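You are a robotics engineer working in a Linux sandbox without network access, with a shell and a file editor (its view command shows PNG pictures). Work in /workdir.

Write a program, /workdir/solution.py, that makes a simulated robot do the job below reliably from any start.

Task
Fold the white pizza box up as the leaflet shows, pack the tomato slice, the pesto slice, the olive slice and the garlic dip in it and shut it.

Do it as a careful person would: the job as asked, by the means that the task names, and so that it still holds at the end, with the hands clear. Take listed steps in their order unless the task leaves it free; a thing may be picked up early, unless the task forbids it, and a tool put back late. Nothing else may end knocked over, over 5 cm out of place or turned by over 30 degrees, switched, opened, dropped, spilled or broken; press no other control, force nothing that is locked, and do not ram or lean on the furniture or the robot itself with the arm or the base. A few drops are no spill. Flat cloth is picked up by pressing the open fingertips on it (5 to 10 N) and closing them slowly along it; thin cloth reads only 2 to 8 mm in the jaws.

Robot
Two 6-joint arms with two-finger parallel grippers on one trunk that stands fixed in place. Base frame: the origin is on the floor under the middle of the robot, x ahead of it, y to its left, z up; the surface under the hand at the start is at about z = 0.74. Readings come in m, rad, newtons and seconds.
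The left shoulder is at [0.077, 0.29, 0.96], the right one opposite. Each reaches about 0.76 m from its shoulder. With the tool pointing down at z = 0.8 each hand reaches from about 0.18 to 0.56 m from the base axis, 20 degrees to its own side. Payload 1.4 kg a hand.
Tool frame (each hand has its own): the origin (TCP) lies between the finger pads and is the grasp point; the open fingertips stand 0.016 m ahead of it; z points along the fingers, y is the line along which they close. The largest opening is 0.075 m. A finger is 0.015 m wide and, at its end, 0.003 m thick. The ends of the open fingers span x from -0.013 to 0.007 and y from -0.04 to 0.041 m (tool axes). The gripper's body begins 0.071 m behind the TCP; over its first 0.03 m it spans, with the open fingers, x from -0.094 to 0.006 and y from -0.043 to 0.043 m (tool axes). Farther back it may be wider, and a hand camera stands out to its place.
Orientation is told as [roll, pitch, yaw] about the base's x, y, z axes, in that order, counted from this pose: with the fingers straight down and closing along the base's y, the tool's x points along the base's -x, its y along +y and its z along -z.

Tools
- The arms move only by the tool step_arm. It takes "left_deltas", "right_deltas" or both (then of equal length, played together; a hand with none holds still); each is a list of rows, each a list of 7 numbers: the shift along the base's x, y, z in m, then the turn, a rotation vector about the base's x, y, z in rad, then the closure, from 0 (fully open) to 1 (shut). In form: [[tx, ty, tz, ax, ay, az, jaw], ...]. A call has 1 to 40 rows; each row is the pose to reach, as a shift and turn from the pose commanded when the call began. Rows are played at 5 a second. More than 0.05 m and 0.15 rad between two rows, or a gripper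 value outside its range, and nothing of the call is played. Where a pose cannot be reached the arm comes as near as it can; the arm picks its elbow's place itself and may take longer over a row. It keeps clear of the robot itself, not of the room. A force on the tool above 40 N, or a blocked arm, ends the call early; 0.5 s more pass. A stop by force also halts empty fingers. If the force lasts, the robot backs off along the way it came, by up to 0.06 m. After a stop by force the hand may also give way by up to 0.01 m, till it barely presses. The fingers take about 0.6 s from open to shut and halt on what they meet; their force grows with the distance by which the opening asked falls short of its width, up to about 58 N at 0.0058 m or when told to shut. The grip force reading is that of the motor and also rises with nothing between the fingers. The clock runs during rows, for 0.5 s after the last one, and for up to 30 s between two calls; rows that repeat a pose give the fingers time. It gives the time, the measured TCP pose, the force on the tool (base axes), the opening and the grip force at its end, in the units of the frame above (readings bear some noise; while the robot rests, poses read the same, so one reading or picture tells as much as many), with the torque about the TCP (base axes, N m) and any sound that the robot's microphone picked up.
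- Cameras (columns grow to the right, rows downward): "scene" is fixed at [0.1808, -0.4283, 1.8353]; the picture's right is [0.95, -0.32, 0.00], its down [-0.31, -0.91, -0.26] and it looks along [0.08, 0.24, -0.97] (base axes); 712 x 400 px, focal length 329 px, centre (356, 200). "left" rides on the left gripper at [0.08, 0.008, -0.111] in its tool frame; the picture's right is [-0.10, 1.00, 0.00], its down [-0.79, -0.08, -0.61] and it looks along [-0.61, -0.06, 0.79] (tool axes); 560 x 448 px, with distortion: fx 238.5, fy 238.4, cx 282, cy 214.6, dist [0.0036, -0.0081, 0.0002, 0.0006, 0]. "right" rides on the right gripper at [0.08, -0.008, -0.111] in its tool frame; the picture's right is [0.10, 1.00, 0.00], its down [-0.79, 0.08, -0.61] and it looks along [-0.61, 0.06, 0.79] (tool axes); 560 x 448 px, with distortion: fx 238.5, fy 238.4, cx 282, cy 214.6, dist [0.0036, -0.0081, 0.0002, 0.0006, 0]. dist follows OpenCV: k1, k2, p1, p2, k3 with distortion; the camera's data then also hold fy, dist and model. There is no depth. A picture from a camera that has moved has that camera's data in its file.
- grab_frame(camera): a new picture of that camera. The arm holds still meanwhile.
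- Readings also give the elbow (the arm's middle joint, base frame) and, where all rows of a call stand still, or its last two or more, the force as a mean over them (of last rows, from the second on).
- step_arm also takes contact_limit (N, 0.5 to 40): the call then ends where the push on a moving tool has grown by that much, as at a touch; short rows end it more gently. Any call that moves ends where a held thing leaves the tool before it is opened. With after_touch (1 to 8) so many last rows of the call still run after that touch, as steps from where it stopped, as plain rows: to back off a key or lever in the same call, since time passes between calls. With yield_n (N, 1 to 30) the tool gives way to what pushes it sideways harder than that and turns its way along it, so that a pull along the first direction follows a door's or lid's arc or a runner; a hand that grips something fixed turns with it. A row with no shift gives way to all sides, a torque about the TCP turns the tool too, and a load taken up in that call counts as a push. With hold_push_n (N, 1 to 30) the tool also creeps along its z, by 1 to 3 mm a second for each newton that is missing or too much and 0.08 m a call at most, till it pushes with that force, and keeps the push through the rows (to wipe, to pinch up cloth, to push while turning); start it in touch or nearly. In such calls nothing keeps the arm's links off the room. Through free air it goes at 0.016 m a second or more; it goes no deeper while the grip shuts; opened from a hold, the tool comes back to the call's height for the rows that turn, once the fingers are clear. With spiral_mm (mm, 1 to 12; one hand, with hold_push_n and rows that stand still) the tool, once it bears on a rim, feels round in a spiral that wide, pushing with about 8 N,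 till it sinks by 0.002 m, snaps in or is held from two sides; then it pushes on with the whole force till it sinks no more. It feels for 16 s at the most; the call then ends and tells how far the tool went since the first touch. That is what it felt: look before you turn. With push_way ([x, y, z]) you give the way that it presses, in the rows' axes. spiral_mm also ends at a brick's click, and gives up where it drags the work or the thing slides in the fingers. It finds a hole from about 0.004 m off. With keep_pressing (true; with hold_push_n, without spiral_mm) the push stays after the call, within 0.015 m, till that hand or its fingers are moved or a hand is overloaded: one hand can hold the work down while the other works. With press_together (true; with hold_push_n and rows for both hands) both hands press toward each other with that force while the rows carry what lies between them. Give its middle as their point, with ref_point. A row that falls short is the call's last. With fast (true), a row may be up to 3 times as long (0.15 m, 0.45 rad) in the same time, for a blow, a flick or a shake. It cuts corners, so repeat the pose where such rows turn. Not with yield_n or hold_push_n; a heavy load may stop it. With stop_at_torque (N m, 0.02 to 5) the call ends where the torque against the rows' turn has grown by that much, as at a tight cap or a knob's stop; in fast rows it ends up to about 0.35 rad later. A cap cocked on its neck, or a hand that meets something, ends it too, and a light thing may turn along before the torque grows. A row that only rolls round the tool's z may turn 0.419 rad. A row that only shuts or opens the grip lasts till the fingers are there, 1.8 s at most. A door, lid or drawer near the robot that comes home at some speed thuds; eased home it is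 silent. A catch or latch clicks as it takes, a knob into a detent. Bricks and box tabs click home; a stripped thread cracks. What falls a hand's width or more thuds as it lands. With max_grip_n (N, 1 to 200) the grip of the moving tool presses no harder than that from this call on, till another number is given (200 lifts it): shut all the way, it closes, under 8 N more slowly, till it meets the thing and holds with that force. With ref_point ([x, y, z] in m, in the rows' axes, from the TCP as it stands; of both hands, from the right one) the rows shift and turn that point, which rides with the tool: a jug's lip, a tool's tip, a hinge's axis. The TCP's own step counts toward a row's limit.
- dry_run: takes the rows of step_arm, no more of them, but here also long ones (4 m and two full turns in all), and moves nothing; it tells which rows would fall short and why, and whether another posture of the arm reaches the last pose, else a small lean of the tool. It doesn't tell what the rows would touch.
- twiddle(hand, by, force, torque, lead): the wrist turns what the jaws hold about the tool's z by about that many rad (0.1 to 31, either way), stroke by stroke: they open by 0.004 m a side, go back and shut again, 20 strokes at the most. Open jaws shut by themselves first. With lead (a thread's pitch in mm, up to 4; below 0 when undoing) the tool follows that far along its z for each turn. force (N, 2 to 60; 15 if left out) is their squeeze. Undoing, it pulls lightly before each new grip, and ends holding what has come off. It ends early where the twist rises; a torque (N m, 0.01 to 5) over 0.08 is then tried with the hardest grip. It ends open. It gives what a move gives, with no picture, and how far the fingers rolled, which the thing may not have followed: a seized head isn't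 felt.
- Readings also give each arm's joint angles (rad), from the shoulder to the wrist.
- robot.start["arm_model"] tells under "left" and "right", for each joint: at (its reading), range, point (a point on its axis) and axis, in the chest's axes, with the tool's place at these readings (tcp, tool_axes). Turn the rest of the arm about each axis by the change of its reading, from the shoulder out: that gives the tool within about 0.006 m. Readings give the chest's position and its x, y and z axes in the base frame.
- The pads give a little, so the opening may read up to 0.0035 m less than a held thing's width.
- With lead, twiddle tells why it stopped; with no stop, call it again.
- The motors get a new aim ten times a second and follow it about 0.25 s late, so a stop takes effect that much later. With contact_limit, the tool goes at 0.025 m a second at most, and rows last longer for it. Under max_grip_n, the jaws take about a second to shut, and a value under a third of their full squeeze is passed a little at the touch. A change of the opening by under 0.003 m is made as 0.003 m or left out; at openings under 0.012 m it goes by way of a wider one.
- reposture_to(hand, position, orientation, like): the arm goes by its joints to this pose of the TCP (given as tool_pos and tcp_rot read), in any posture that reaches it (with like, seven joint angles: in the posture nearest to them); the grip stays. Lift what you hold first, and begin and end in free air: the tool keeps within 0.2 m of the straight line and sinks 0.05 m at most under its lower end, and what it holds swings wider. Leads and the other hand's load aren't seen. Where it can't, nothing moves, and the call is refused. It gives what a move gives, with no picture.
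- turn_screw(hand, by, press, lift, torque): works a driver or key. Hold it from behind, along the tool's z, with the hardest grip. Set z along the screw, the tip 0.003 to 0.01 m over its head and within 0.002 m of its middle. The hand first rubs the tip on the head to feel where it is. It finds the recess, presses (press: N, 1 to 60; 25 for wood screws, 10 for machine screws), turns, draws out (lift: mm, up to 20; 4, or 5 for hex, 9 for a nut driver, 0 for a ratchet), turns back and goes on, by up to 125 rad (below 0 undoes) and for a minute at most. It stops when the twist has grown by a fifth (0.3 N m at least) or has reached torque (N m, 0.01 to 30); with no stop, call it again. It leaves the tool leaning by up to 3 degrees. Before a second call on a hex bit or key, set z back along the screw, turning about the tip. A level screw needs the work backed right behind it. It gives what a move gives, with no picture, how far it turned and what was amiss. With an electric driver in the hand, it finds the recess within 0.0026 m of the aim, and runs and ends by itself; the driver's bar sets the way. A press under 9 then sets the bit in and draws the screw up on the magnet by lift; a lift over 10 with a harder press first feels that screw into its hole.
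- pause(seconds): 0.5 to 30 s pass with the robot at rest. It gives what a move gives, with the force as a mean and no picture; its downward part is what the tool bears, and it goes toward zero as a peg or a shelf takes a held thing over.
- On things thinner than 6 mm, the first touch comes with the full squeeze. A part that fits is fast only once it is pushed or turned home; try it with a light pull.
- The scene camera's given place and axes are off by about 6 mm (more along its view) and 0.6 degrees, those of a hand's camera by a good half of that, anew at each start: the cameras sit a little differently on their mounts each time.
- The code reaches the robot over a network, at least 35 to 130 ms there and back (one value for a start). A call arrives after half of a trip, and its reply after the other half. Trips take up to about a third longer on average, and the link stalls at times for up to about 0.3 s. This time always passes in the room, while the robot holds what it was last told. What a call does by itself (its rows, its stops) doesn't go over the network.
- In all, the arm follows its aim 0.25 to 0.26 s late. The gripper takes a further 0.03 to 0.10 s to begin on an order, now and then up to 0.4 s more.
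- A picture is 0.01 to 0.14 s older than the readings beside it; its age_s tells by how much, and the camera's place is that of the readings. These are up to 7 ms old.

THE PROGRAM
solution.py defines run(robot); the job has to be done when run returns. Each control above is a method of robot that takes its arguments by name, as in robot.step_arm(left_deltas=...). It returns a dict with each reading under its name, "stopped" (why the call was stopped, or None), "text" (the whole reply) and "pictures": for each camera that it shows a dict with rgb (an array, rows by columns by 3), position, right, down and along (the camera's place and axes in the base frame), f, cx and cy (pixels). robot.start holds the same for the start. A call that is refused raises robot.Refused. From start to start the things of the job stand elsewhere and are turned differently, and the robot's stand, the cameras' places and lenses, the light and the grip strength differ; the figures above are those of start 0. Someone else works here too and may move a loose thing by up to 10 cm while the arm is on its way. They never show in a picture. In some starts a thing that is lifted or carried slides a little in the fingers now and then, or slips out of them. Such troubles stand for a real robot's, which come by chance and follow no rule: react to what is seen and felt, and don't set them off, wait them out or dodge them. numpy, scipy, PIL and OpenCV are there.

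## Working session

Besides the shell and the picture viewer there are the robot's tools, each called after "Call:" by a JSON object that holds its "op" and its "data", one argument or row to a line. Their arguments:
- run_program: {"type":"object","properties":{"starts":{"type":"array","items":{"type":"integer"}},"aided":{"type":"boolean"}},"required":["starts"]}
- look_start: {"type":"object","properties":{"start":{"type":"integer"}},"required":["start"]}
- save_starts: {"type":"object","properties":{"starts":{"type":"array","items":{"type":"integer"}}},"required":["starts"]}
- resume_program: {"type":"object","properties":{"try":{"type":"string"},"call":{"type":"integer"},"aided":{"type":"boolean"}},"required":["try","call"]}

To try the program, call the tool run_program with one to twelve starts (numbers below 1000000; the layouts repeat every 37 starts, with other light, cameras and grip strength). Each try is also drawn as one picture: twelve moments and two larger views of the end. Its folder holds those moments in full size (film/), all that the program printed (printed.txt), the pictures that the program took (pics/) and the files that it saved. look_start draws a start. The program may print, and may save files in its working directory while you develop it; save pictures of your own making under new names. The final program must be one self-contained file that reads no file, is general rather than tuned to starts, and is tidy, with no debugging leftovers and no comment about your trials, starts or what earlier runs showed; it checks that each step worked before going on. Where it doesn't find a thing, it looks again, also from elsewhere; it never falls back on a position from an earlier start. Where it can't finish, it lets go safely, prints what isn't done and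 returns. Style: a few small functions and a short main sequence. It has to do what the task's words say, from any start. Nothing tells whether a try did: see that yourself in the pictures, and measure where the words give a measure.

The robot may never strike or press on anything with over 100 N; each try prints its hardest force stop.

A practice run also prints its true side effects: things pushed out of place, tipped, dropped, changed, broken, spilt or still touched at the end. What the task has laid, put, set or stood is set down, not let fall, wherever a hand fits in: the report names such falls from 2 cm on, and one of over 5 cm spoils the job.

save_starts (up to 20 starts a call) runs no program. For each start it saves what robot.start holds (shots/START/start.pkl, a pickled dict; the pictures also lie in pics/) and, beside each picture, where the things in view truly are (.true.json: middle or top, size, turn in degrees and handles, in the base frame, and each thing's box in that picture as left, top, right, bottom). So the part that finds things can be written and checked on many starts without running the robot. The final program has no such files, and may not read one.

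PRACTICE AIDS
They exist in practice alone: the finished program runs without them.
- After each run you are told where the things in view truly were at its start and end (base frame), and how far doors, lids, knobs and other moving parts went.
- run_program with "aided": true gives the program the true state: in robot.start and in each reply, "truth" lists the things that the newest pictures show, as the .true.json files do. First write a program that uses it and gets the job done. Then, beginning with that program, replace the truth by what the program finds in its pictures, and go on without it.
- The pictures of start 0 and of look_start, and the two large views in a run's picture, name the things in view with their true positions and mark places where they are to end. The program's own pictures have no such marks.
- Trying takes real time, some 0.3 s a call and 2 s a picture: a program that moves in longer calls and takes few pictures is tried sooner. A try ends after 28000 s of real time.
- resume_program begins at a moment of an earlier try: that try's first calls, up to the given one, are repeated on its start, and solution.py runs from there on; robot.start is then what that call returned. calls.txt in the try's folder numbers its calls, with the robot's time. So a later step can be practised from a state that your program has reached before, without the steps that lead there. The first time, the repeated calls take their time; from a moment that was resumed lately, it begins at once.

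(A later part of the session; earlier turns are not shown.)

```bash
cd /workdir; ls; wc -l src/*.py; cat mk.sh; cat p.sh
```

```text
__pycache__
base.py
cal1.py
cal2.py
cal3.py
cal4.py
dev.py
e1.py
e2.py
e3.py
e4.py
e5.py
e6.py
e7.py
e8.py
e9.py
flat.py
geo0.py
kin.py
lay.py
mk.sh
mont.py
mount.py
ov.py
p.sh
pics
prim.py
rect.py
runs
shots
solution.py
src
src_old1
st1.py
start0
t1.py
t10.py
t11.py
t2.py
t3.py
t4.py
t5.py
t6.py
t7.py
t8.py
t9.py
v
x1.py
x2.py
  223 src/a_arm.py
   97 src/b_box.py
  226 src/c_see.py
  102 src/d_find.py
  160 src/e_job.py
  159 src/f_fold.py
  186 src/g_two.py
   71 src/y_dev.py
 1224 total
#!/bin/bash
cat /workdir/src/[a-w]_*.py /workdir/src/y_dev.py /workdir/$1 > /workdir/solution.py && python3 -m py_compile /workdir/solution.py
#!/bin/bash
# head of the last run's prints (the reply shows the last ~2300 characters)
f=$(ls -d /workdir/runs/* | tail -1)/printed.txt; head -c -1900 $f | cut -c1-170 | head -${1:-40}; echo; date +%H:%M
```

```bash
cd /workdir; cat src/a_arm.py src/b_box.py
```

```text
"""Folds the pizza box, packs the three slices and the dip, and shuts the lid.

Lengths are in mm, angles in degrees unless named otherwise, forces in N.
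The box frame has its origin under the middle of the floor panel, Y toward the
front wall and X to the side that is farther from the robot.
"""
from collections import namedtuple

import cv2
import numpy as np
from scipy.ndimage import map_coordinates
from scipy.spatial.distance import cdist
from scipy.spatial.transform import Rotation

X, Y, Z = np.eye(3)
TABLE = 740.0
HANDS = ("left", "right")
DOWN = np.diag([-1.0, 1.0, -1.0])


class Failed(Exception):
    """A step cannot be finished."""


def spin(vector):
    """Rotation matrix of a rotation vector in rad."""
    return cv2.Rodrigues(np.asarray(vector, float))[0]


def turn(axis, degrees):
    return spin(np.multiply(axis, np.radians(degrees)))


def between(start, end):
    """Rotation vector in rad that takes one orientation to another."""
    return Rotation.from_matrix(end @ start.T).as_rotvec()


def sin(degrees):
    return np.sin(np.radians(degrees))


def cos(degrees):
    return np.cos(np.radians(degrees))


def unit(vector):
    return vector / (np.linalg.norm(vector, axis=-1, keepdims=True) + 1e-12)


# ---------------------------------------------------------------- the arms

SHOULDER = {"left": np.array([60.0, 300, 960]), "right": np.array([60.0, -300, 960])}
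UPPER, FORE, WRIST, ELBOW_BEND = 264.0, 252.2, 74.0, 0.2403
WRIST_TO_TCP = np.array([44.0, 0, 166.3])
JOINT_LIMIT = np.array([2.5, 2.059, 3.054, 1.536, 1.536, 2.059])
STIFFNESS = np.array([360, 360, 360, 14, 14, 10]) * 1e3      # of the joints, N mm per rad
FLEX = np.array([0, 0.5, 1.2, 9, 9, 0]) * 1e-6               # bending the motors do not read, rad per N mm
TIP, OPEN = 15.5, 75.0
PLATE_FRONT, PLATE_BOTTOM = 180, 815                         # the room that the robot keeps round its own plate

# A place for the hand: tool point `at` is at `point` and pushes on what it touches with `push`.
Aim = namedtuple("Aim", "point rot gap at push", defaults=(OPEN, (0, 0, TIP), (0, 0, 0)))


def joints(hand, pos, rot):
    """Joint angles in rad for a TCP pose, and how far (rad) they keep from their limits."""
    wrist = pos - rot @ WRIST_TO_TCP - SHOULDER[hand]
    azimuth = np.arctan2(wrist[1], wrist[0])
    local = spin(-azimuth * Z) @ rot
    pitch = np.arctan2(local[0, 2], local[2, 2]) % (2 * np.pi)
    side = np.arcsin(np.clip(local[1, 2], -1, 1))
    rest = (spin(pitch * Y) @ spin(-side * X)).T @ local
    out = np.hypot(*wrist[:2]) - 20 - WRIST * np.sin(pitch)
    up = wrist[2] - WRIST * np.cos(pitch)
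    span = np.hypot(out, up)
    elbow = np.arccos(np.clip((span ** 2 - UPPER ** 2 - FORE ** 2) / (2 * UPPER * FORE), -1, 1))
    lift = np.arctan2(out, up) - np.arctan2(FORE * np.sin(elbow), UPPER + FORE * np.cos(elbow))
    q = np.array([azimuth, lift, elbow + ELBOW_BEND, pitch - lift - elbow - ELBOW_BEND, side,
                  np.arctan2(rest[1, 0], rest[0, 0])])
    return q, min((UPPER + FORE - span) / 100, *(JOINT_LIMIT - abs(q)))


def links(hand, q):
    """TCP pose, and a point on each joint's axis and its direction."""
    base = spin(q[0] * Z)
    shoulder = SHOULDER[hand] + base @ (20 * X)
    elbow = shoulder + base @ spin(q[1] * Y) @ (UPPER * Z)
    knuckle = elbow + base @ spin((q[1] + q[2] - ELBOW_BEND) * Y) @ (FORE * Z)
    pitched = base @ spin(q[1:4].sum() * Y)
    wrist = knuckle + pitched @ (WRIST * Z)
    rot = pitched @ spin(-q[4] * X) @ spin(q[5] * Z)
    points = np.array([SHOULDER[hand], shoulder, elbow, knuckle, wrist, wrist])
    axes = np.array([Z, base @ Y, base @ Y, base @ Y, -pitched @ X, rot @ Z])
    return wrist + rot @ WRIST_TO_TCP, rot, points, axes


def torques(hand, q, point=(0, 0, 0), force=(0, 0, 0)):
    """Joint torques in N mm from the arm's weight, and from a force on the tool."""
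    _, rot, points, axes = links(hand, q)

    def moments(place, load):
        return np.sum(np.cross(place - points, load) * axes, axis=1)

    masses = ((2, 1.5, points[1:3].mean(0)), (3, 1.5, points[2:4].mean(0)), (4, 0.4, points[4]),
              (5, 0.8, points[4] + rot @ (10, 0, 80)))
    weight = sum(moments(place, -9.8 * mass * Z) * (np.arange(6) < upto) for upto, mass, place in masses)
    return weight, moments(point, force)


def true_pose(hand, q, fault):
    """Where the TCP is when the motors read q; fault holds joint offsets, base tilt and a shift."""
    pos, rot, _, _ = links(hand, q + fault[:6] + FLEX * torques(hand, q)[0])
    tilt = spin(fault[6:9])
    return SHOULDER[hand] + tilt @ (pos - SHOULDER[hand]) + fault[9:12], tilt @ rot


def hand_points(gap):
    """Points on the gripper and its camera, in the tool frame."""
    points = [(x, y, z) for x in np.linspace(-94, 6, 5) for y in (-45, 0, 45) for z in (-71, -101)]
    points += [(x, y, z) for x in (-73, -44, -15, 30) for y in (-25, 25) for z in (-130, -180)]
    points += [(x, y, z) for x in (65, 100) for y in (-22, 22) for z in (-105, -135)]
    for z, back, thick in ((0, -20, 7), (-22, -40, 13), (-39, -60, 19), (-54, -94, 24)):
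        points += [(x, s * (gap / 2 + thick), z) for x in (back, back / 2, 6) for s in (1, -1)]
    return np.array(points, float)


def hand_at(aim):
    return aim.point + (hand_points(aim.gap) - aim.at) @ aim.rot.T


def arm_balls(hand, q, gap):
    """Centres and radii of balls that fill the arm and mark the hand."""
    pos, rot, points, _ = links(hand, q)
    spine = np.vstack([points[1:5], pos + rot @ (-44, 0, -110)])
    centres = np.vstack([np.linspace(a, b, count) for a, b, count in zip(spine, spine[1:], (8, 8, 3, 3))])
    fingers = pos + np.vstack([hand_points(gap), (0, 0, TIP)]) @ rot.T
    return np.vstack([centres, fingers]), np.r_[np.full(len(centres), 40), np.full(len(fingers), 5)]


def read_pose(reply, hand):
    return (np.multiply(reply[hand + "_tool_pos"], 1000),
            Rotation.from_euler("xyz", reply[hand + "_tcp_rot"]).as_matrix() @ DOWN)


class Arm:
    """Moves one hand to true places, allowing for its faults and for the give of its joints."""

    def __init__(self, robot, hand, fault):
        self.robot, self.hand, self.fault = robot, hand, fault
        self.reply = robot.start
        self.ordered = read_pose(robot.start, hand)
        self.ordered_gap = OPEN
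        self.trim = np.zeros(3)      # what a close look showed the tool to be off by, here

    @property
    def gap(self):
        return self.reply[self.hand + "_finger_gap"] * 1000

    @property
    def force(self):
        return np.array(self.reply[self.hand + "_force"])

    def where(self, at=(0, 0, TIP)):
        """True place of a tool point, and the tool's orientation."""
        pos, rot = true_pose(self.hand, joints(self.hand, *read_pose(self.reply, self.hand))[0], self.fault)
        return pos + self.trim + rot @ at, rot

    def order_for(self, aim):
        """Joint angles to order for an aim, their margin to the arm's limits, and the angles that will be read."""
        tilt = spin(-self.fault[6:9])
        pos = aim.point - aim.rot @ aim.at - self.fault[9:12] - self.trim
        q, margin = joints(self.hand, SHOULDER[self.hand] + tilt @ (pos - SHOULDER[self.hand]), tilt @ aim.rot)
        weight, load = torques(self.hand, q, aim.point, aim.push)
        read = q - self.fault[:6] - FLEX * (weight - load)
        order = read + load / STIFFNESS
        return order, min(margin, *(JOINT_LIMIT - abs(order)), order[2] - ELBOW_BEND - 0.1), read

    def miss(self, aim):
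        """How far the tool point lies from its aim."""
        (pos, rot), (due, due_rot, _, _) = read_pose(self.reply, self.hand), links(self.hand, self.order_for(aim)[2])
        return pos - due + (rot - due_rot) @ aim.at

    def margin(self, aims):
        """How well the aims keep from the joints' limits (rad) and from the robot's plate (100 mm)."""
        points = np.vstack([hand_at(aim) for aim in aims])
        return min(np.maximum(points[:, 0] - PLATE_FRONT, PLATE_BOTTOM - points[:, 2]).min() / 100,
                   *(self.order_for(aim)[1] for aim in aims))

    def poses_to(self, start, q, speed):
        """Poses from start to the joint angles q: straight, or by the joints where the turn is large."""
        end, q0 = links(self.hand, q)[:2], joints(self.hand, *start)[0]
        shift, swing = end[0] - start[0], between(start[1], end[1])
        if abs(q - q0)[[0, 4, 5]].max() > 0.6:
            count = int(max(abs(q - q0).sum() / 0.145, np.linalg.norm(shift) / 30)) + 1
            return [links(self.hand, q0 + (q - q0) * (i + 1) / count)[:2] for i in range(count)]
        count = int(max(np.linalg.norm(shift) * 5 / speed, np.linalg.norm(swing) / min(0.14, speed / 700))) + 1
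        return [(start[0] + shift * (i + 1) / count, spin(swing * (i + 1) / count) @ start[1]) for i in range(count)]

    def move(self, aims, speed=220, wait=0.0, **options):
        """Goes through the aims at speed mm/s and rests wait seconds; False if it was stopped."""
        steps = [(self.ordered, self.ordered_gap)]
        for aim in aims:
            q, margin, _ = self.order_for(aim)
            if margin < 0:
                raise Failed(f"the {self.hand} arm does not reach {np.round(aim.point)}")
            poses = self.poses_to(steps[-1][0], q, speed)
            steps += zip(poses, np.linspace(steps[-1][1], aim.gap, len(poses) + 1)[1:])
        steps = steps[1:] + steps[-1:] * round(wait * 5)
        return all(self.play(steps[i:i + 40], options) for i in range(0, len(steps), 40))

    def play(self, steps, options):
        start = self.ordered
        rows = [np.r_[(pos - start[0]) / 1000, between(start[1], rot), np.clip(1 - gap / OPEN, 0, 1)].tolist()
                for (pos, rot), gap in steps]
        self.reply = self.robot.step_arm(**{self.hand + "_deltas": rows}, **options)
        self.ordered, self.ordered_gap = steps[-1]
        short = "out of reach" in self.reply["text"]
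        if short or self.reply["stopped"]:
            self.ordered = read_pose(self.reply, self.hand)
        if short:
            raise Failed(f"the {self.hand} arm falls short of its aim")
        return not self.reply["stopped"]


# ---------------------------------------------------------------- the blank

CARD = 3.0
# A panel hangs on its parent by a crease through `hinge`; flat, it extends from there along `out`.
Panel = namedtuple("Panel", "parent hinge out corners")


def whole(half):
    return half + [(-x, y) for x, y in half[::-1]]


def blank():
    panels = {
        "floor": Panel(None, (0, 0), (0, 1), whole([(91.5, 96.5), (91.5, -96.5)])),
        "front wall": Panel("floor", (0, 96.5), (0, 1), whole([(93, 149.5), (93, 96.5)])),
        "wall top": Panel("front wall", (0, 149.5), (0, 1), whole([(88.5, 156.5), (88.5, 149.5)])),
        "inner wall": Panel("wall top", (0, 156.5), (0, 1), whole([(85, 207), (88, 156.5)])),
        "back wall": Panel("floor", (0, -96.5), (0, -1), whole([(91.5, -96.5), (91.5, -149.5)])),
        "lid": Panel("back wall", (0, -149.5), (0, -1), whole([(87, -149.5), (87, -333)])),
        "flap": Panel("lid", (0, -333), (0, -1), whole([(82, -333), (70, -378)])),
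    }
    ear = [(94.5, 93), (94.5, 152), (131, 152), (143, 134), (143, 93)]
    wing = [(87, -155), (95, -157), (104, -163), (113, -173), (122, -185), (132, -204), (132, -309), (87, -326)]
    for name, s in (("far", 1), ("near", -1)):
        side = name + " side"
        panels[side] = Panel("floor", (91.5 * s, 0), (s, 0), [(x * s, y) for x, y in
                                                              ((91.5, 93), (145, 93), (145, -93), (91.5, -93))])
        panels[name + " wing"] = Panel("lid", (87 * s, -250), (s, 0), [(x * s, y) for x, y in wing])
        for end, e in (("front", 1), ("back", -1)):
            panels[f"{name} {end} ear"] = Panel(side, (118 * s, 93 * e), (0, e), [(x * s, y * e) for x, y in ear])
    return {name: p._replace(corners=np.float32(p.corners)) for name, p in panels.items()}


PANELS = blank()
NAMES = list(PANELS)


def panel_edges():
    """Points round each panel: its number, the panel creased to it there (or -1), flat place and outward direction."""
    found = []
    slots = [np.float32([(s - 18.3, 87.3), (s + 18.3, 87.3), (s + 18.3, 91.7), (s - 18.3, 91.7)]) for s in (-50.4, 50.4)]
    shapes = [(i, p.corners, 1) for i, p in enumerate(PANELS.values())] + [(0, slot, -1) for slot in slots]
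    for number, corners, sense in shapes:
        for a, b in zip(corners, np.roll(corners, -1, 0)):
            out = unit(b - a)[::-1] * (1, -1) * sense * np.sign(cv2.contourArea(corners, True))
            count = max(1, int(np.linalg.norm(b - a) / 6))
            for point in a + np.outer((np.arange(count) + 0.5) / count, b - a):
                partner = max(i if i != number and cv2.pointPolygonTest(p.corners, tuple(point + 0.5 * out), False) >= 0
                              else -1 for i, p in enumerate(PANELS.values()))
                beyond = 1.0 if partner >= 0 else 2.5 * (point[1] > 206.9 and 34 < abs(point[0]) < 66)
                found.append((number, partner, *(point + beyond * out), 0, *out, 0))
    found = np.array(found)
    return found[:, 0].astype(int), found[:, 1].astype(int), found[:, 2:5], found[:, 5:]


EDGE_PANEL, EDGE_PARTNER, EDGE_POINT, EDGE_OUT = panel_edges()


def lineage(name):
    return [] if name is None else [name] + lineage(PANELS[name].parent)


CARRIES = np.array([[other in lineage(name) for other in NAMES] for name in NAMES])


def panel_frames(place, angles):
    """Origin and axes of each panel's flat coordinates, for the box at (x, y, yaw) with these crease angles."""
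    frames = {None: (np.array([place[0], place[1], TABLE + CARD / 2]), turn(Z, place[2]))}
    for (name, panel), angle in zip(PANELS.items(), angles):
        origin, axes = frames[panel.parent]
        hinge, fold = np.r_[panel.hinge, 0], turn(np.cross([*panel.out, 0], Z), angle)
        frames[name] = origin + axes @ (hinge - fold @ hinge), axes @ fold
    return np.array([frames[n][0] for n in NAMES]), np.array([frames[n][1] for n in NAMES])


def hidden(points, eye, origins, axes):
    """Which points lie behind a panel, seen from the eye."""
    covered = np.zeros(len(points), bool)
    for panel, origin, frame in zip(PANELS.values(), origins, axes):
        far, near = (points - origin) @ frame, (eye - origin) @ frame
        cross = far + (near - far) * (far[:, 2] / (far[:, 2] - near[2] + 1e-9))[:, None]
        sides = np.roll(panel.corners, -1, 0) - panel.corners
        arms = cross[:, None, :2] - panel.corners
        wind = sides[:, 0] * arms[..., 1] - sides[:, 1] * arms[..., 0]
        covered |= (far[:, 2] * near[2] < 0) & ((wind > 0).all(1) | (wind < 0).all(1))
    return covered


def distance_to(points, panel, origin, frame):
    """Distances of points from a panel's middle plane, within its outline."""
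    local = (points - origin) @ frame
    outward = unit(np.roll(panel.corners, -1, 0) - panel.corners)[:, ::-1] * (1, -1)
    outward = outward * np.sign(cv2.contourArea(panel.corners, True))
    beyond = np.sum((local[:, None, :2] - panel.corners) * outward, -1).max(1)
    return np.hypot(np.maximum(beyond, 0), local[:, 2])
```

```bash
cd /workdir; cat src/c_see.py src/d_find.py
```

```text
# ---------------------------------------------------------------- seeing

PLACE, ANGLES, SLACK = slice(0, 3), slice(3, 18), slice(18, 24)
MOUNT = {"scene": slice(24, 30), "left": slice(30, 36), "right": slice(36, 42)}
FAULT = {"left": slice(42, 54), "right": slice(54, 66)}
FINGER = np.array([(-51.7, 39.5, -39.6), (-9.8, 37.7, 9.6), (3.5, 38.9, 16.3), (3.5, 41.9, 16.8), (3.5, 46.4, -10.4),
                   (3.5, 64.5, -52.8)])                     # outline of an open finger, tool frame


def told_pose(picture):
    axes = np.array([picture["right"], picture["down"], picture["along"]]).T
    return np.multiply(picture["position"], 1000), Rotation.from_matrix(axes).as_matrix()


def project(picture, eye, axes, points):
    local = (points - eye) @ axes
    flat = local[..., :2] / np.maximum(local[..., 2:], 1)
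    k1, k2 = picture.get("dist", (0, 0))[:2]
    r2 = np.minimum((flat ** 2).sum(-1, keepdims=True), 3)
    return flat * (1 + k1 * r2 + k2 * r2 ** 2) * picture["f"] + (picture["cx"] - 0.5, picture["cy"] - 0.5)


def peak(before, top, after):
    """Offset of a parabola's vertex from the middle of three samples."""
    return np.clip(0.5 * (before - after) / (before - 2 * top + after - 1e-6), -1, 1)


def slopes(function, state, indices):
    base, steps = function(state), np.eye(len(state))[indices] * 1e-4
    table = np.zeros((len(base), len(state)))
    table[:, indices] = np.transpose([function(state + step) - base for step in steps]) / 1e-4
    return table


def find_edges(image, pixels, normals, reach):
    """How far along each normal white card gives way to something brown or dark, and whether it does."""
    steps = np.arange(-reach - 3.5, reach + 3.6, 0.5)
    line = pixels[:, None] + normals[:, None] * steps[:, None]
    red, blue = (map_coordinates(image[..., c], [line[..., 1], line[..., 0]], order=1, mode="nearest") for c in (0, 2))
    warm = (red - blue) / (red + 20)
    fall = blue[:, 4:-8] - blue[:, 8:-4]
    ends = (np.maximum(warm[:, 12:], warm[:, 9:-3]) - warm[:, :-12] > 0.11) | (blue[:, 9:-3] < 0.72 * blue[:, :-12])
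    ends &= warm[:, 1:-11] < 0.3
    strength = np.minimum(fall / (blue[:, 2:-10] + 30), 0.3) * ends * (1 - 0.4 * abs(steps[6:-6]) / reach)
    rows, best = np.arange(len(line)), strength.argmax(1)
    found = strength[rows, best] > 0.08
    for _ in range(4):
        best = np.clip(best, 1, fall.shape[1] - 2)
        around = [fall[rows, best + k] for k in (-1, 0, 1)]
        offset = steps[6 + best] + 0.5 * peak(*around)
        best = best + np.argmax(around, 0) - 1
    return offset, found


class Sight:
    """Keeps track of the box's place and creases, and of the faults of arms and cameras (a Kalman filter)."""

    def __init__(self, robot):
        self.robot = robot
        self.state, spread = np.zeros(66), np.zeros(66)
        spread[PLACE], spread[ANGLES], spread[MOUNT["scene"]] = (40, 40, 5), 0.2, [8] * 3 + [0.012] * 3
        self.mount, self.lens = {}, {}
        for hand in HANDS:
            spread[MOUNT[hand]] = [3.5] * 3 + [0.006] * 3
            spread[FAULT[hand]] = [0.015] * 3 + [0.03] * 3 + [0.01] * 3 + [1.5] * 3
            self.state[FAULT[hand]][7] = -0.02
        self.cover = np.diag(spread ** 2)

    def angle(self, name):
        return self.state[ANGLES][NAMES.index(name)]

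    def expect(self, name, angle, spread):
        """A crease was worked on: it should now stand near this angle."""
        index = ANGLES.start + NAMES.index(name)
        self.state[index], self.cover[index], self.cover[:, index] = angle, 0, 0
        self.cover[index, index] = spread ** 2

    def loosen(self, shift, twist):
        self.cover[PLACE, PLACE] += np.diag([shift, shift, twist]) ** 2

    def camera(self, name, picture, state):
        """True place and axes of the camera that took a picture."""
        eye, axes = told_pose(picture)
        error, slack = state[MOUNT[name]], state[SLACK]
        if name == "scene":
            return eye + error[:3], spin(error[3:]) @ axes
        offset, facing = self.mount[name]
        rot = axes @ facing.T
        pos, rot = true_pose(name, joints(name, eye - rot @ offset, rot)[0], state[FAULT[name]])
        return pos + rot @ (offset + error[:3]) + slack[:3], spin(slack[3:]) @ rot @ spin(error[3:]) @ facing

    def correct(self, state, table, misses, weights):
        """The state and covariance that agree best with the belief and with these measurements."""
        gain = np.linalg.solve(np.eye(66) + self.cover @ (table.T * weights) @ table, self.cover)
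        return self.state + gain @ (table.T * weights) @ (misses + table @ (state - self.state)), (gain + gain.T) / 2

    def learn_mount(self, hand, picture):
        """Finds how the hand's camera sits, from where the open fingertips show."""
        offset, facing = self.mount[hand]
        light = picture["rgb"].max(2).astype(np.float32)

        def outlines(state):
            error = state[MOUNT[hand]]
            return np.array([project(picture, offset + error[:3], spin(error[3:]) @ facing, FINGER * (1, s, 1))
                             for s in (1, -1)])

        misses = []
        for outline in outlines(self.state):
            x, y = np.round(outline[2]).astype(int) - (16, 8)
            shape = cv2.fillPoly(np.ones((256, 256), np.float32), [np.int32((outline - (x, y) + 0.5) * 8)], 0)
            window = light[y - 25:y + 57, x - 25:x + 57]
            match = cv2.matchTemplate(np.minimum(window, 0.5 * (np.median(window) + window.min())),
                                      cv2.resize(shape, (32, 32), interpolation=cv2.INTER_AREA), cv2.TM_CCOEFF_NORMED)
            v, u = np.add(np.unravel_index(match[1:-1, 1:-1].argmax(), (49, 49)), 1)
            if match[v, u] < 0.8:
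                return
            misses += [u - 25 + peak(*match[v, u - 1:u + 2]), v - 25 + peak(*match[v - 1:v + 2, u])]
        table = slopes(lambda state: outlines(state)[:, 2].ravel(), self.state, np.r_[MOUNT[hand]])
        self.state[:], self.cover = self.correct(self.state, table, np.array(misses), np.full(4, 1.0))

    def clear_view(self, name, picture):
        """Mask of the picture without its border and without the open gripper."""
        clear = np.zeros(picture["rgb"].shape[:2], np.uint8)
        clear[4:-4, 4:-4] = 1
        if name in HANDS:
            offset, facing = self.mount[name]
            finger = np.vstack([FINGER, (-94, 45, -54), (5, 45, -71), (5, 64, -63)])
            body = np.array([(x, y, z) for x in (-94, 8) for y in (-47, 47) for z in (-69, -120)])
            for part in (finger, finger * (1, -1, 1), body):
                pixels = project(picture, offset + self.state[MOUNT[name]][:3], facing, part)
                hull = cv2.convexHull(np.int32(np.clip(pixels, -2000, 2000)))
                cv2.polylines(cv2.fillConvexPoly(clear, hull, 0), [hull], True, 0, 9)
        return clear

    def prepare(self, name, picture):
        return dict(picture, clear=self.clear_view(name, picture),
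                    smooth=cv2.GaussianBlur(picture["rgb"].astype(np.float32), (0, 0), 0.7))

    def edges(self, shot, eye, axes, state):
        """The card's edges that should show: their numbers, places, pixels, and outward normals in the picture."""
        origins, frames = panel_frames(state[PLACE], state[ANGLES])
        frame = frames[EDGE_PANEL]
        points = origins[EDGE_PANEL] + np.einsum("nij,nj->ni", frame, EDGE_POINT)
        out, face, sight = np.einsum("nij,nj->ni", frame, EDGE_OUT), frame[:, :, 2], unit(eye - points)
        facing, partner = np.sum(sight * face, 1), np.sum(sight * frames[EDGE_PARTNER, :, 2], 1)
        points = points + face * np.sign(facing)[:, None] * CARD / 2
        pixels = project(shot, eye, axes, points)
        normals = unit(project(shot, eye, axes, points + np.cross(face, out)) - pixels)[:, ::-1] * (1, -1)
        normals *= np.sign(np.sum(normals * (project(shot, eye, axes, points + out) - pixels), 1))[:, None]
        shown = ((map_coordinates(shot["clear"], pixels.T[::-1], order=0) > 0) & ((points - eye) @ axes[:, 2] > 40)
                 & (abs(facing) > 0.15) & ((EDGE_PARTNER < 0) | (facing * partner < 0)))
        shown[shown] = ~hidden((points - 2 * out)[shown], eye, origins, frames)
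        return np.flatnonzero(shown), points[shown], pixels[shown], normals[shown], origins, frames

    def settle(self, name, shot, state, reaches, ignored=()):
        """Draws the model's edges onto those in the picture."""
        def pose(guess):
            place, axes = self.camera(name, shot, guess)
            return np.r_[place, between(first, axes)]

        first = self.camera(name, shot, state)[1]
        camera_slopes = slopes(pose, state, np.r_[SLACK, MOUNT[name], FAULT.get(name, slice(0, 0))])
        for reach in reaches:
            eye, axes = self.camera(name, shot, state)
            numbers, points, pixels, normals, origins, frames = self.edges(shot, eye, axes, state)
            misses, found = find_edges(shot["smooth"], pixels, normals, reach)
            carried = CARRIES[EDGE_PANEL[numbers]]
            found &= ~carried[:, list(ignored)].any(1)
            pull = np.stack([np.sum((project(shot, eye, axes, points + 0.1 * e) - pixels) * normals, 1) * 10
                             for e in (X, Y, Z)], 1)
            table = -np.c_[pull, np.cross(points - eye, pull)] @ camera_slopes
            table[:, PLACE] = np.c_[pull[:, :2], np.radians(np.cross(points - origins[0], pull)[:, 2])]
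            for i, panel in list(enumerate(PANELS.values()))[1:]:
                moment = np.cross(points - origins[i] - frames[i] @ [*panel.hinge, 0], pull)
                table[:, ANGLES.start + i] = np.radians(moment @ frames[i] @ np.cross([*panel.out, 0], Z)) * carried[:, i]
            start = state
            for scale in np.maximum(reach / np.array([2, 3, 5, 7]), 0.6):
                left = misses - table @ (state - start)
                state, cover = self.correct(state, table, left, found / (1 + (left / scale) ** 2) ** 1.5 / (2.5 * scale) ** 2)
        return state, cover, numbers, found & (abs(left) < 1.2)

    def agreement(self, name, shot, state):
        """How many of the model's edge points the picture bears out."""
        _, _, pixels, normals, _, _ = self.edges(shot, *self.camera(name, shot, state), state)
        misses, found = find_edges(shot["smooth"], pixels, normals, 4)
        return np.sum(found * np.exp(-misses ** 2 / 8) - 0.2)

    def fit(self, name, pictures, slack=1.2):
        """Updates the belief from pictures of one camera; gives the numbers of the edges in view and which were met."""
        shots = [self.prepare(name, picture) for picture in pictures]
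        unsure = np.flatnonzero(np.diag(self.cover)[ANGLES] > 4 ** 2)
        self.new_slack(slack)
        states = np.array([self.settle(name, shot, self.state, (30, 20, 12, 8, 5, 3), unsure)[0] for shot in shots])
        for index in np.tile(ANGLES.start + unsure, 1 + (len(unsure) > 1)):
            spread = self.cover[index, index] ** 0.5

            def merit(off):
                states[:, index] = self.state[index] + off
                return sum(self.agreement(name, *pair) for pair in zip(shots, states)) - (off / spread) ** 2
            merit(max(np.arange(-3.5 * spread, 3.5 * spread, 2.5), key=merit))
        found = []
        for shot, state in zip(shots, states):
            self.new_slack(slack)
            self.state[:], self.cover, *edges = self.settle(name, shot, state, (5, 3, 2))
            found.append(edges)
        return np.hstack(found)

    def new_slack(self, slack):
        self.state[SLACK], self.cover[SLACK], self.cover[:, SLACK] = 0, 0, 0
        self.cover[SLACK, SLACK] = np.diag([slack] * 3 + [0.005] * 3) ** 2

    def telling(self, lens, eye, axes, names):
        """For each named crease and some wrong angles of it: how many edge points a picture would show elsewhere."""
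        numbers, points, pixels, normals, origins, frames = self.edges(lens, eye, axes, self.state)
        rays = points + 3 * np.einsum("nij,nj->ni", frames[EDGE_PANEL[numbers]], EDGE_OUT[numbers]) - eye
        worth = 1 - 0.7 * hidden(eye + rays * (TABLE - eye[2]) / rays[:, 2:], eye, origins, frames)
        counts = []
        for name in names:
            origin, frame = origins[NAMES.index(name)], frames[NAMES.index(name)]
            pivot, axis = origin + frame @ [*PANELS[name].hinge, 0], frame @ np.cross([*PANELS[name].out, 0], Z)
            for off in (-25, -7, 7, 25):
                moved = project(lens, eye, axes, pivot + (points - pivot) @ turn(axis, -off)) - pixels
                counts.append(np.minimum(np.sum(moved * normals, 1) ** 2 / 25, 1) @ (worth * CARRIES[EDGE_PANEL[numbers], NAMES.index(name)]))
        return np.array(counts + [worth @ (abs(normals[:, k]) > 0.7) / 3 for k in (0, 1)])


def top_view(shot, eye, axes, corner, size, cell, height=TABLE):
    """A picture laid onto a level plane (rows along x, columns along y), and where it has something to show."""
    grid = np.stack([*np.mgrid[:size[0], :size[1]] * cell + np.reshape(corner, (2, 1, 1)), np.full(size, height)], -1)
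    pixels = project(shot, eye, axes, grid).astype(np.float32)
    shown = (cv2.remap(shot["clear"], pixels, None, cv2.INTER_NEAREST) > 0) & ((grid - eye) @ axes[:, 2] > 40)
    return cv2.remap(shot["smooth"], pixels, None, cv2.INTER_LINEAR), shown


def stencil(shapes, yaw, half, cell):
    """Flat shapes turned by yaw, drawn about the middle of a square top view."""
    mask = np.zeros((2 * half + 1, 2 * half + 1), np.uint8)
    for corners in shapes:
        cells = (corners @ turn(Z, yaw)[:2, :2].T / cell + half)[:, ::-1]
        cv2.fillPoly(mask, [np.int32(np.round(cells * 16))], 1, shift=4)
    return mask.astype(np.float32)


def find_blank(picture, eye, axes):
    """How well the flat blank is matched in a picture (up to 2), and its place."""
    corner, cell = np.array([0, -900]), 6
    view, inside = top_view(picture, eye, axes, corner, (160, 260), cell)
    warm = (view[..., 0] - view[..., 2]) / (view[..., 0] + 20)
    card = inside & (warm < 0.22) & (view[..., 2] > 0.55 * np.percentile(view[..., 2][inside], 97))
    look = np.float32(card) - (inside & (warm > 0.28))
    best = (-1, None)
    for yaw in range(-60, 61, 3):
        shape = cv2.dilate(stencil([p.corners for p in PANELS.values()], yaw, 72, cell), None)
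        rim = cv2.dilate(shape, None, iterations=4) - shape
        shape = cv2.erode(shape, None)
        score = cv2.filter2D(look, -1, shape / shape.sum() - rim / rim.sum(), borderType=cv2.BORDER_CONSTANT)
        spot = np.unravel_index(score.argmax(), score.shape)
        best = max(best, (score[spot], (*(corner + np.multiply(spot, cell)), yaw)), key=lambda found: found[0])
    return best


DIP = "garlic dip"
SLICES = {"tomato slice": (17, 60), "pesto slice": (-95, -38), "olive slice": (-36, -10)}     # hues, from the wood's
FOODS = [*SLICES, DIP]


def outline(name, grown=0):
    """Corners of a piece of food; a slice lies along its own y axis."""
    if name == DIP:
        return (25.5 + grown) * np.c_[cos(np.arange(0, 360, 15)), sin(np.arange(0, 360, 15))]
    return np.array(whole([(25 + grown, 57.5 + grown), (25 + grown, -57.5 - grown)]))


def colours(rgb):
    """Hue (0 is yellow, 90 red) and saturation."""
    red, green, blue = np.moveaxis(np.log(rgb + 4), -1, 0)
    return np.degrees(np.arctan2(red - green, green - blue)), np.hypot(red - green, green - blue)


def ramp(values, middle, width):
    return np.clip((values - middle) / width + 0.5, 0, 1)


def best_match(look, template, cell, yaws):
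    """Score, place in the top view and yaw at which template(yaw) fits best."""
    found = []
    for yaw in yaws:
        score = cv2.filter2D(look.astype(np.float32), -1, template(yaw), borderType=cv2.BORDER_CONSTANT)
        i, j = np.add(np.unravel_index(score[1:-1, 1:-1].argmax(), np.subtract(score.shape, 2)), 1)
        found.append((score[i, j], (i + peak(*score[i - 1:i + 2, j])) * cell, (j + peak(*score[i, j - 1:j + 2])) * cell, yaw))
    return max(found)


def band(name, yaw, cell, inner, outer):
    """Weights that average over a band along a food's outline."""
    inside, outside = (stencil([outline(name, grown)], yaw, int(76 / cell), cell) for grown in (inner, outer))
    weights = cv2.GaussianBlur(outside - inside, (0, 0), 1.5 / cell)
    return weights / weights.sum()


def find_food(name, shot, eye, axes, middle, reach, level=0):
    """How well (up to about 1) a piece of food is matched within reach of middle, and its place (x, y, yaw)."""
    cell, corner = 1.5 if reach < 150 else 3, np.subtract(middle[:2], reach + 70)
    size = (int(2 * (reach + 70) / cell),) * 2
    height = {DIP: 22, "olive slice": 10}.get(name, 18)      # the olive slice's sides look like its top
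    view, shown = top_view(shot, eye, axes, corner, size, cell, TABLE + level + height)
    hue, rich = colours(view)
    if name == DIP:
        light = view.sum(2)
        white = (1 - ramp(rich, 0.2, 0.1)) * ramp(light, 0.4 * np.percentile(shot["smooth"].sum(2), 97), 30)
        dark = np.clip(1 - light / (cv2.morphologyEx(light, cv2.MORPH_CLOSE, np.ones((5, 5))) + 10), 0, 0.25) * 4
        disc = band(name, 0, cell, -25, -1) - band(name, 0, cell, 3, 12)
        ring = 1.5 * (band(name, 0, cell, -5, -3) - band(name, 0, cell, -9, 3))
        look = sum(cv2.filter2D(np.float32(part * shown), -1, weights) for part, weights in ((white, disc), (dark * white, ring)))
        score, x, y, yaw = best_match(look, lambda yaw: np.ones((1, 1)), cell, [0])
    else:
        hues, richness = colours(shot["smooth"][::4, ::4])
        hue -= np.median(np.r_[hues[(richness > 0.3) & (abs(hues - 35) < 11)], 35])
        look = ramp(hue, SLICES[name][0], 8) * (1 - ramp(hue, SLICES[name][1], 8)) * ramp(rich, 0.25, 0.12) * shown
        rim = 0 if name == "olive slice" else -2.5

        def template(yaw):
            return band(name, yaw, cell, rim - 12, rim) - band(name, yaw, cell, rim + 1, rim + 9)
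        yaw = best_match(look, template, cell, range(0, 180, 6))[3]
        score, x, y, yaw = best_match(look, template, cell, yaw + np.arange(-4, 5))
    return score, np.array([corner[0] + x, corner[1] + y, yaw])
```

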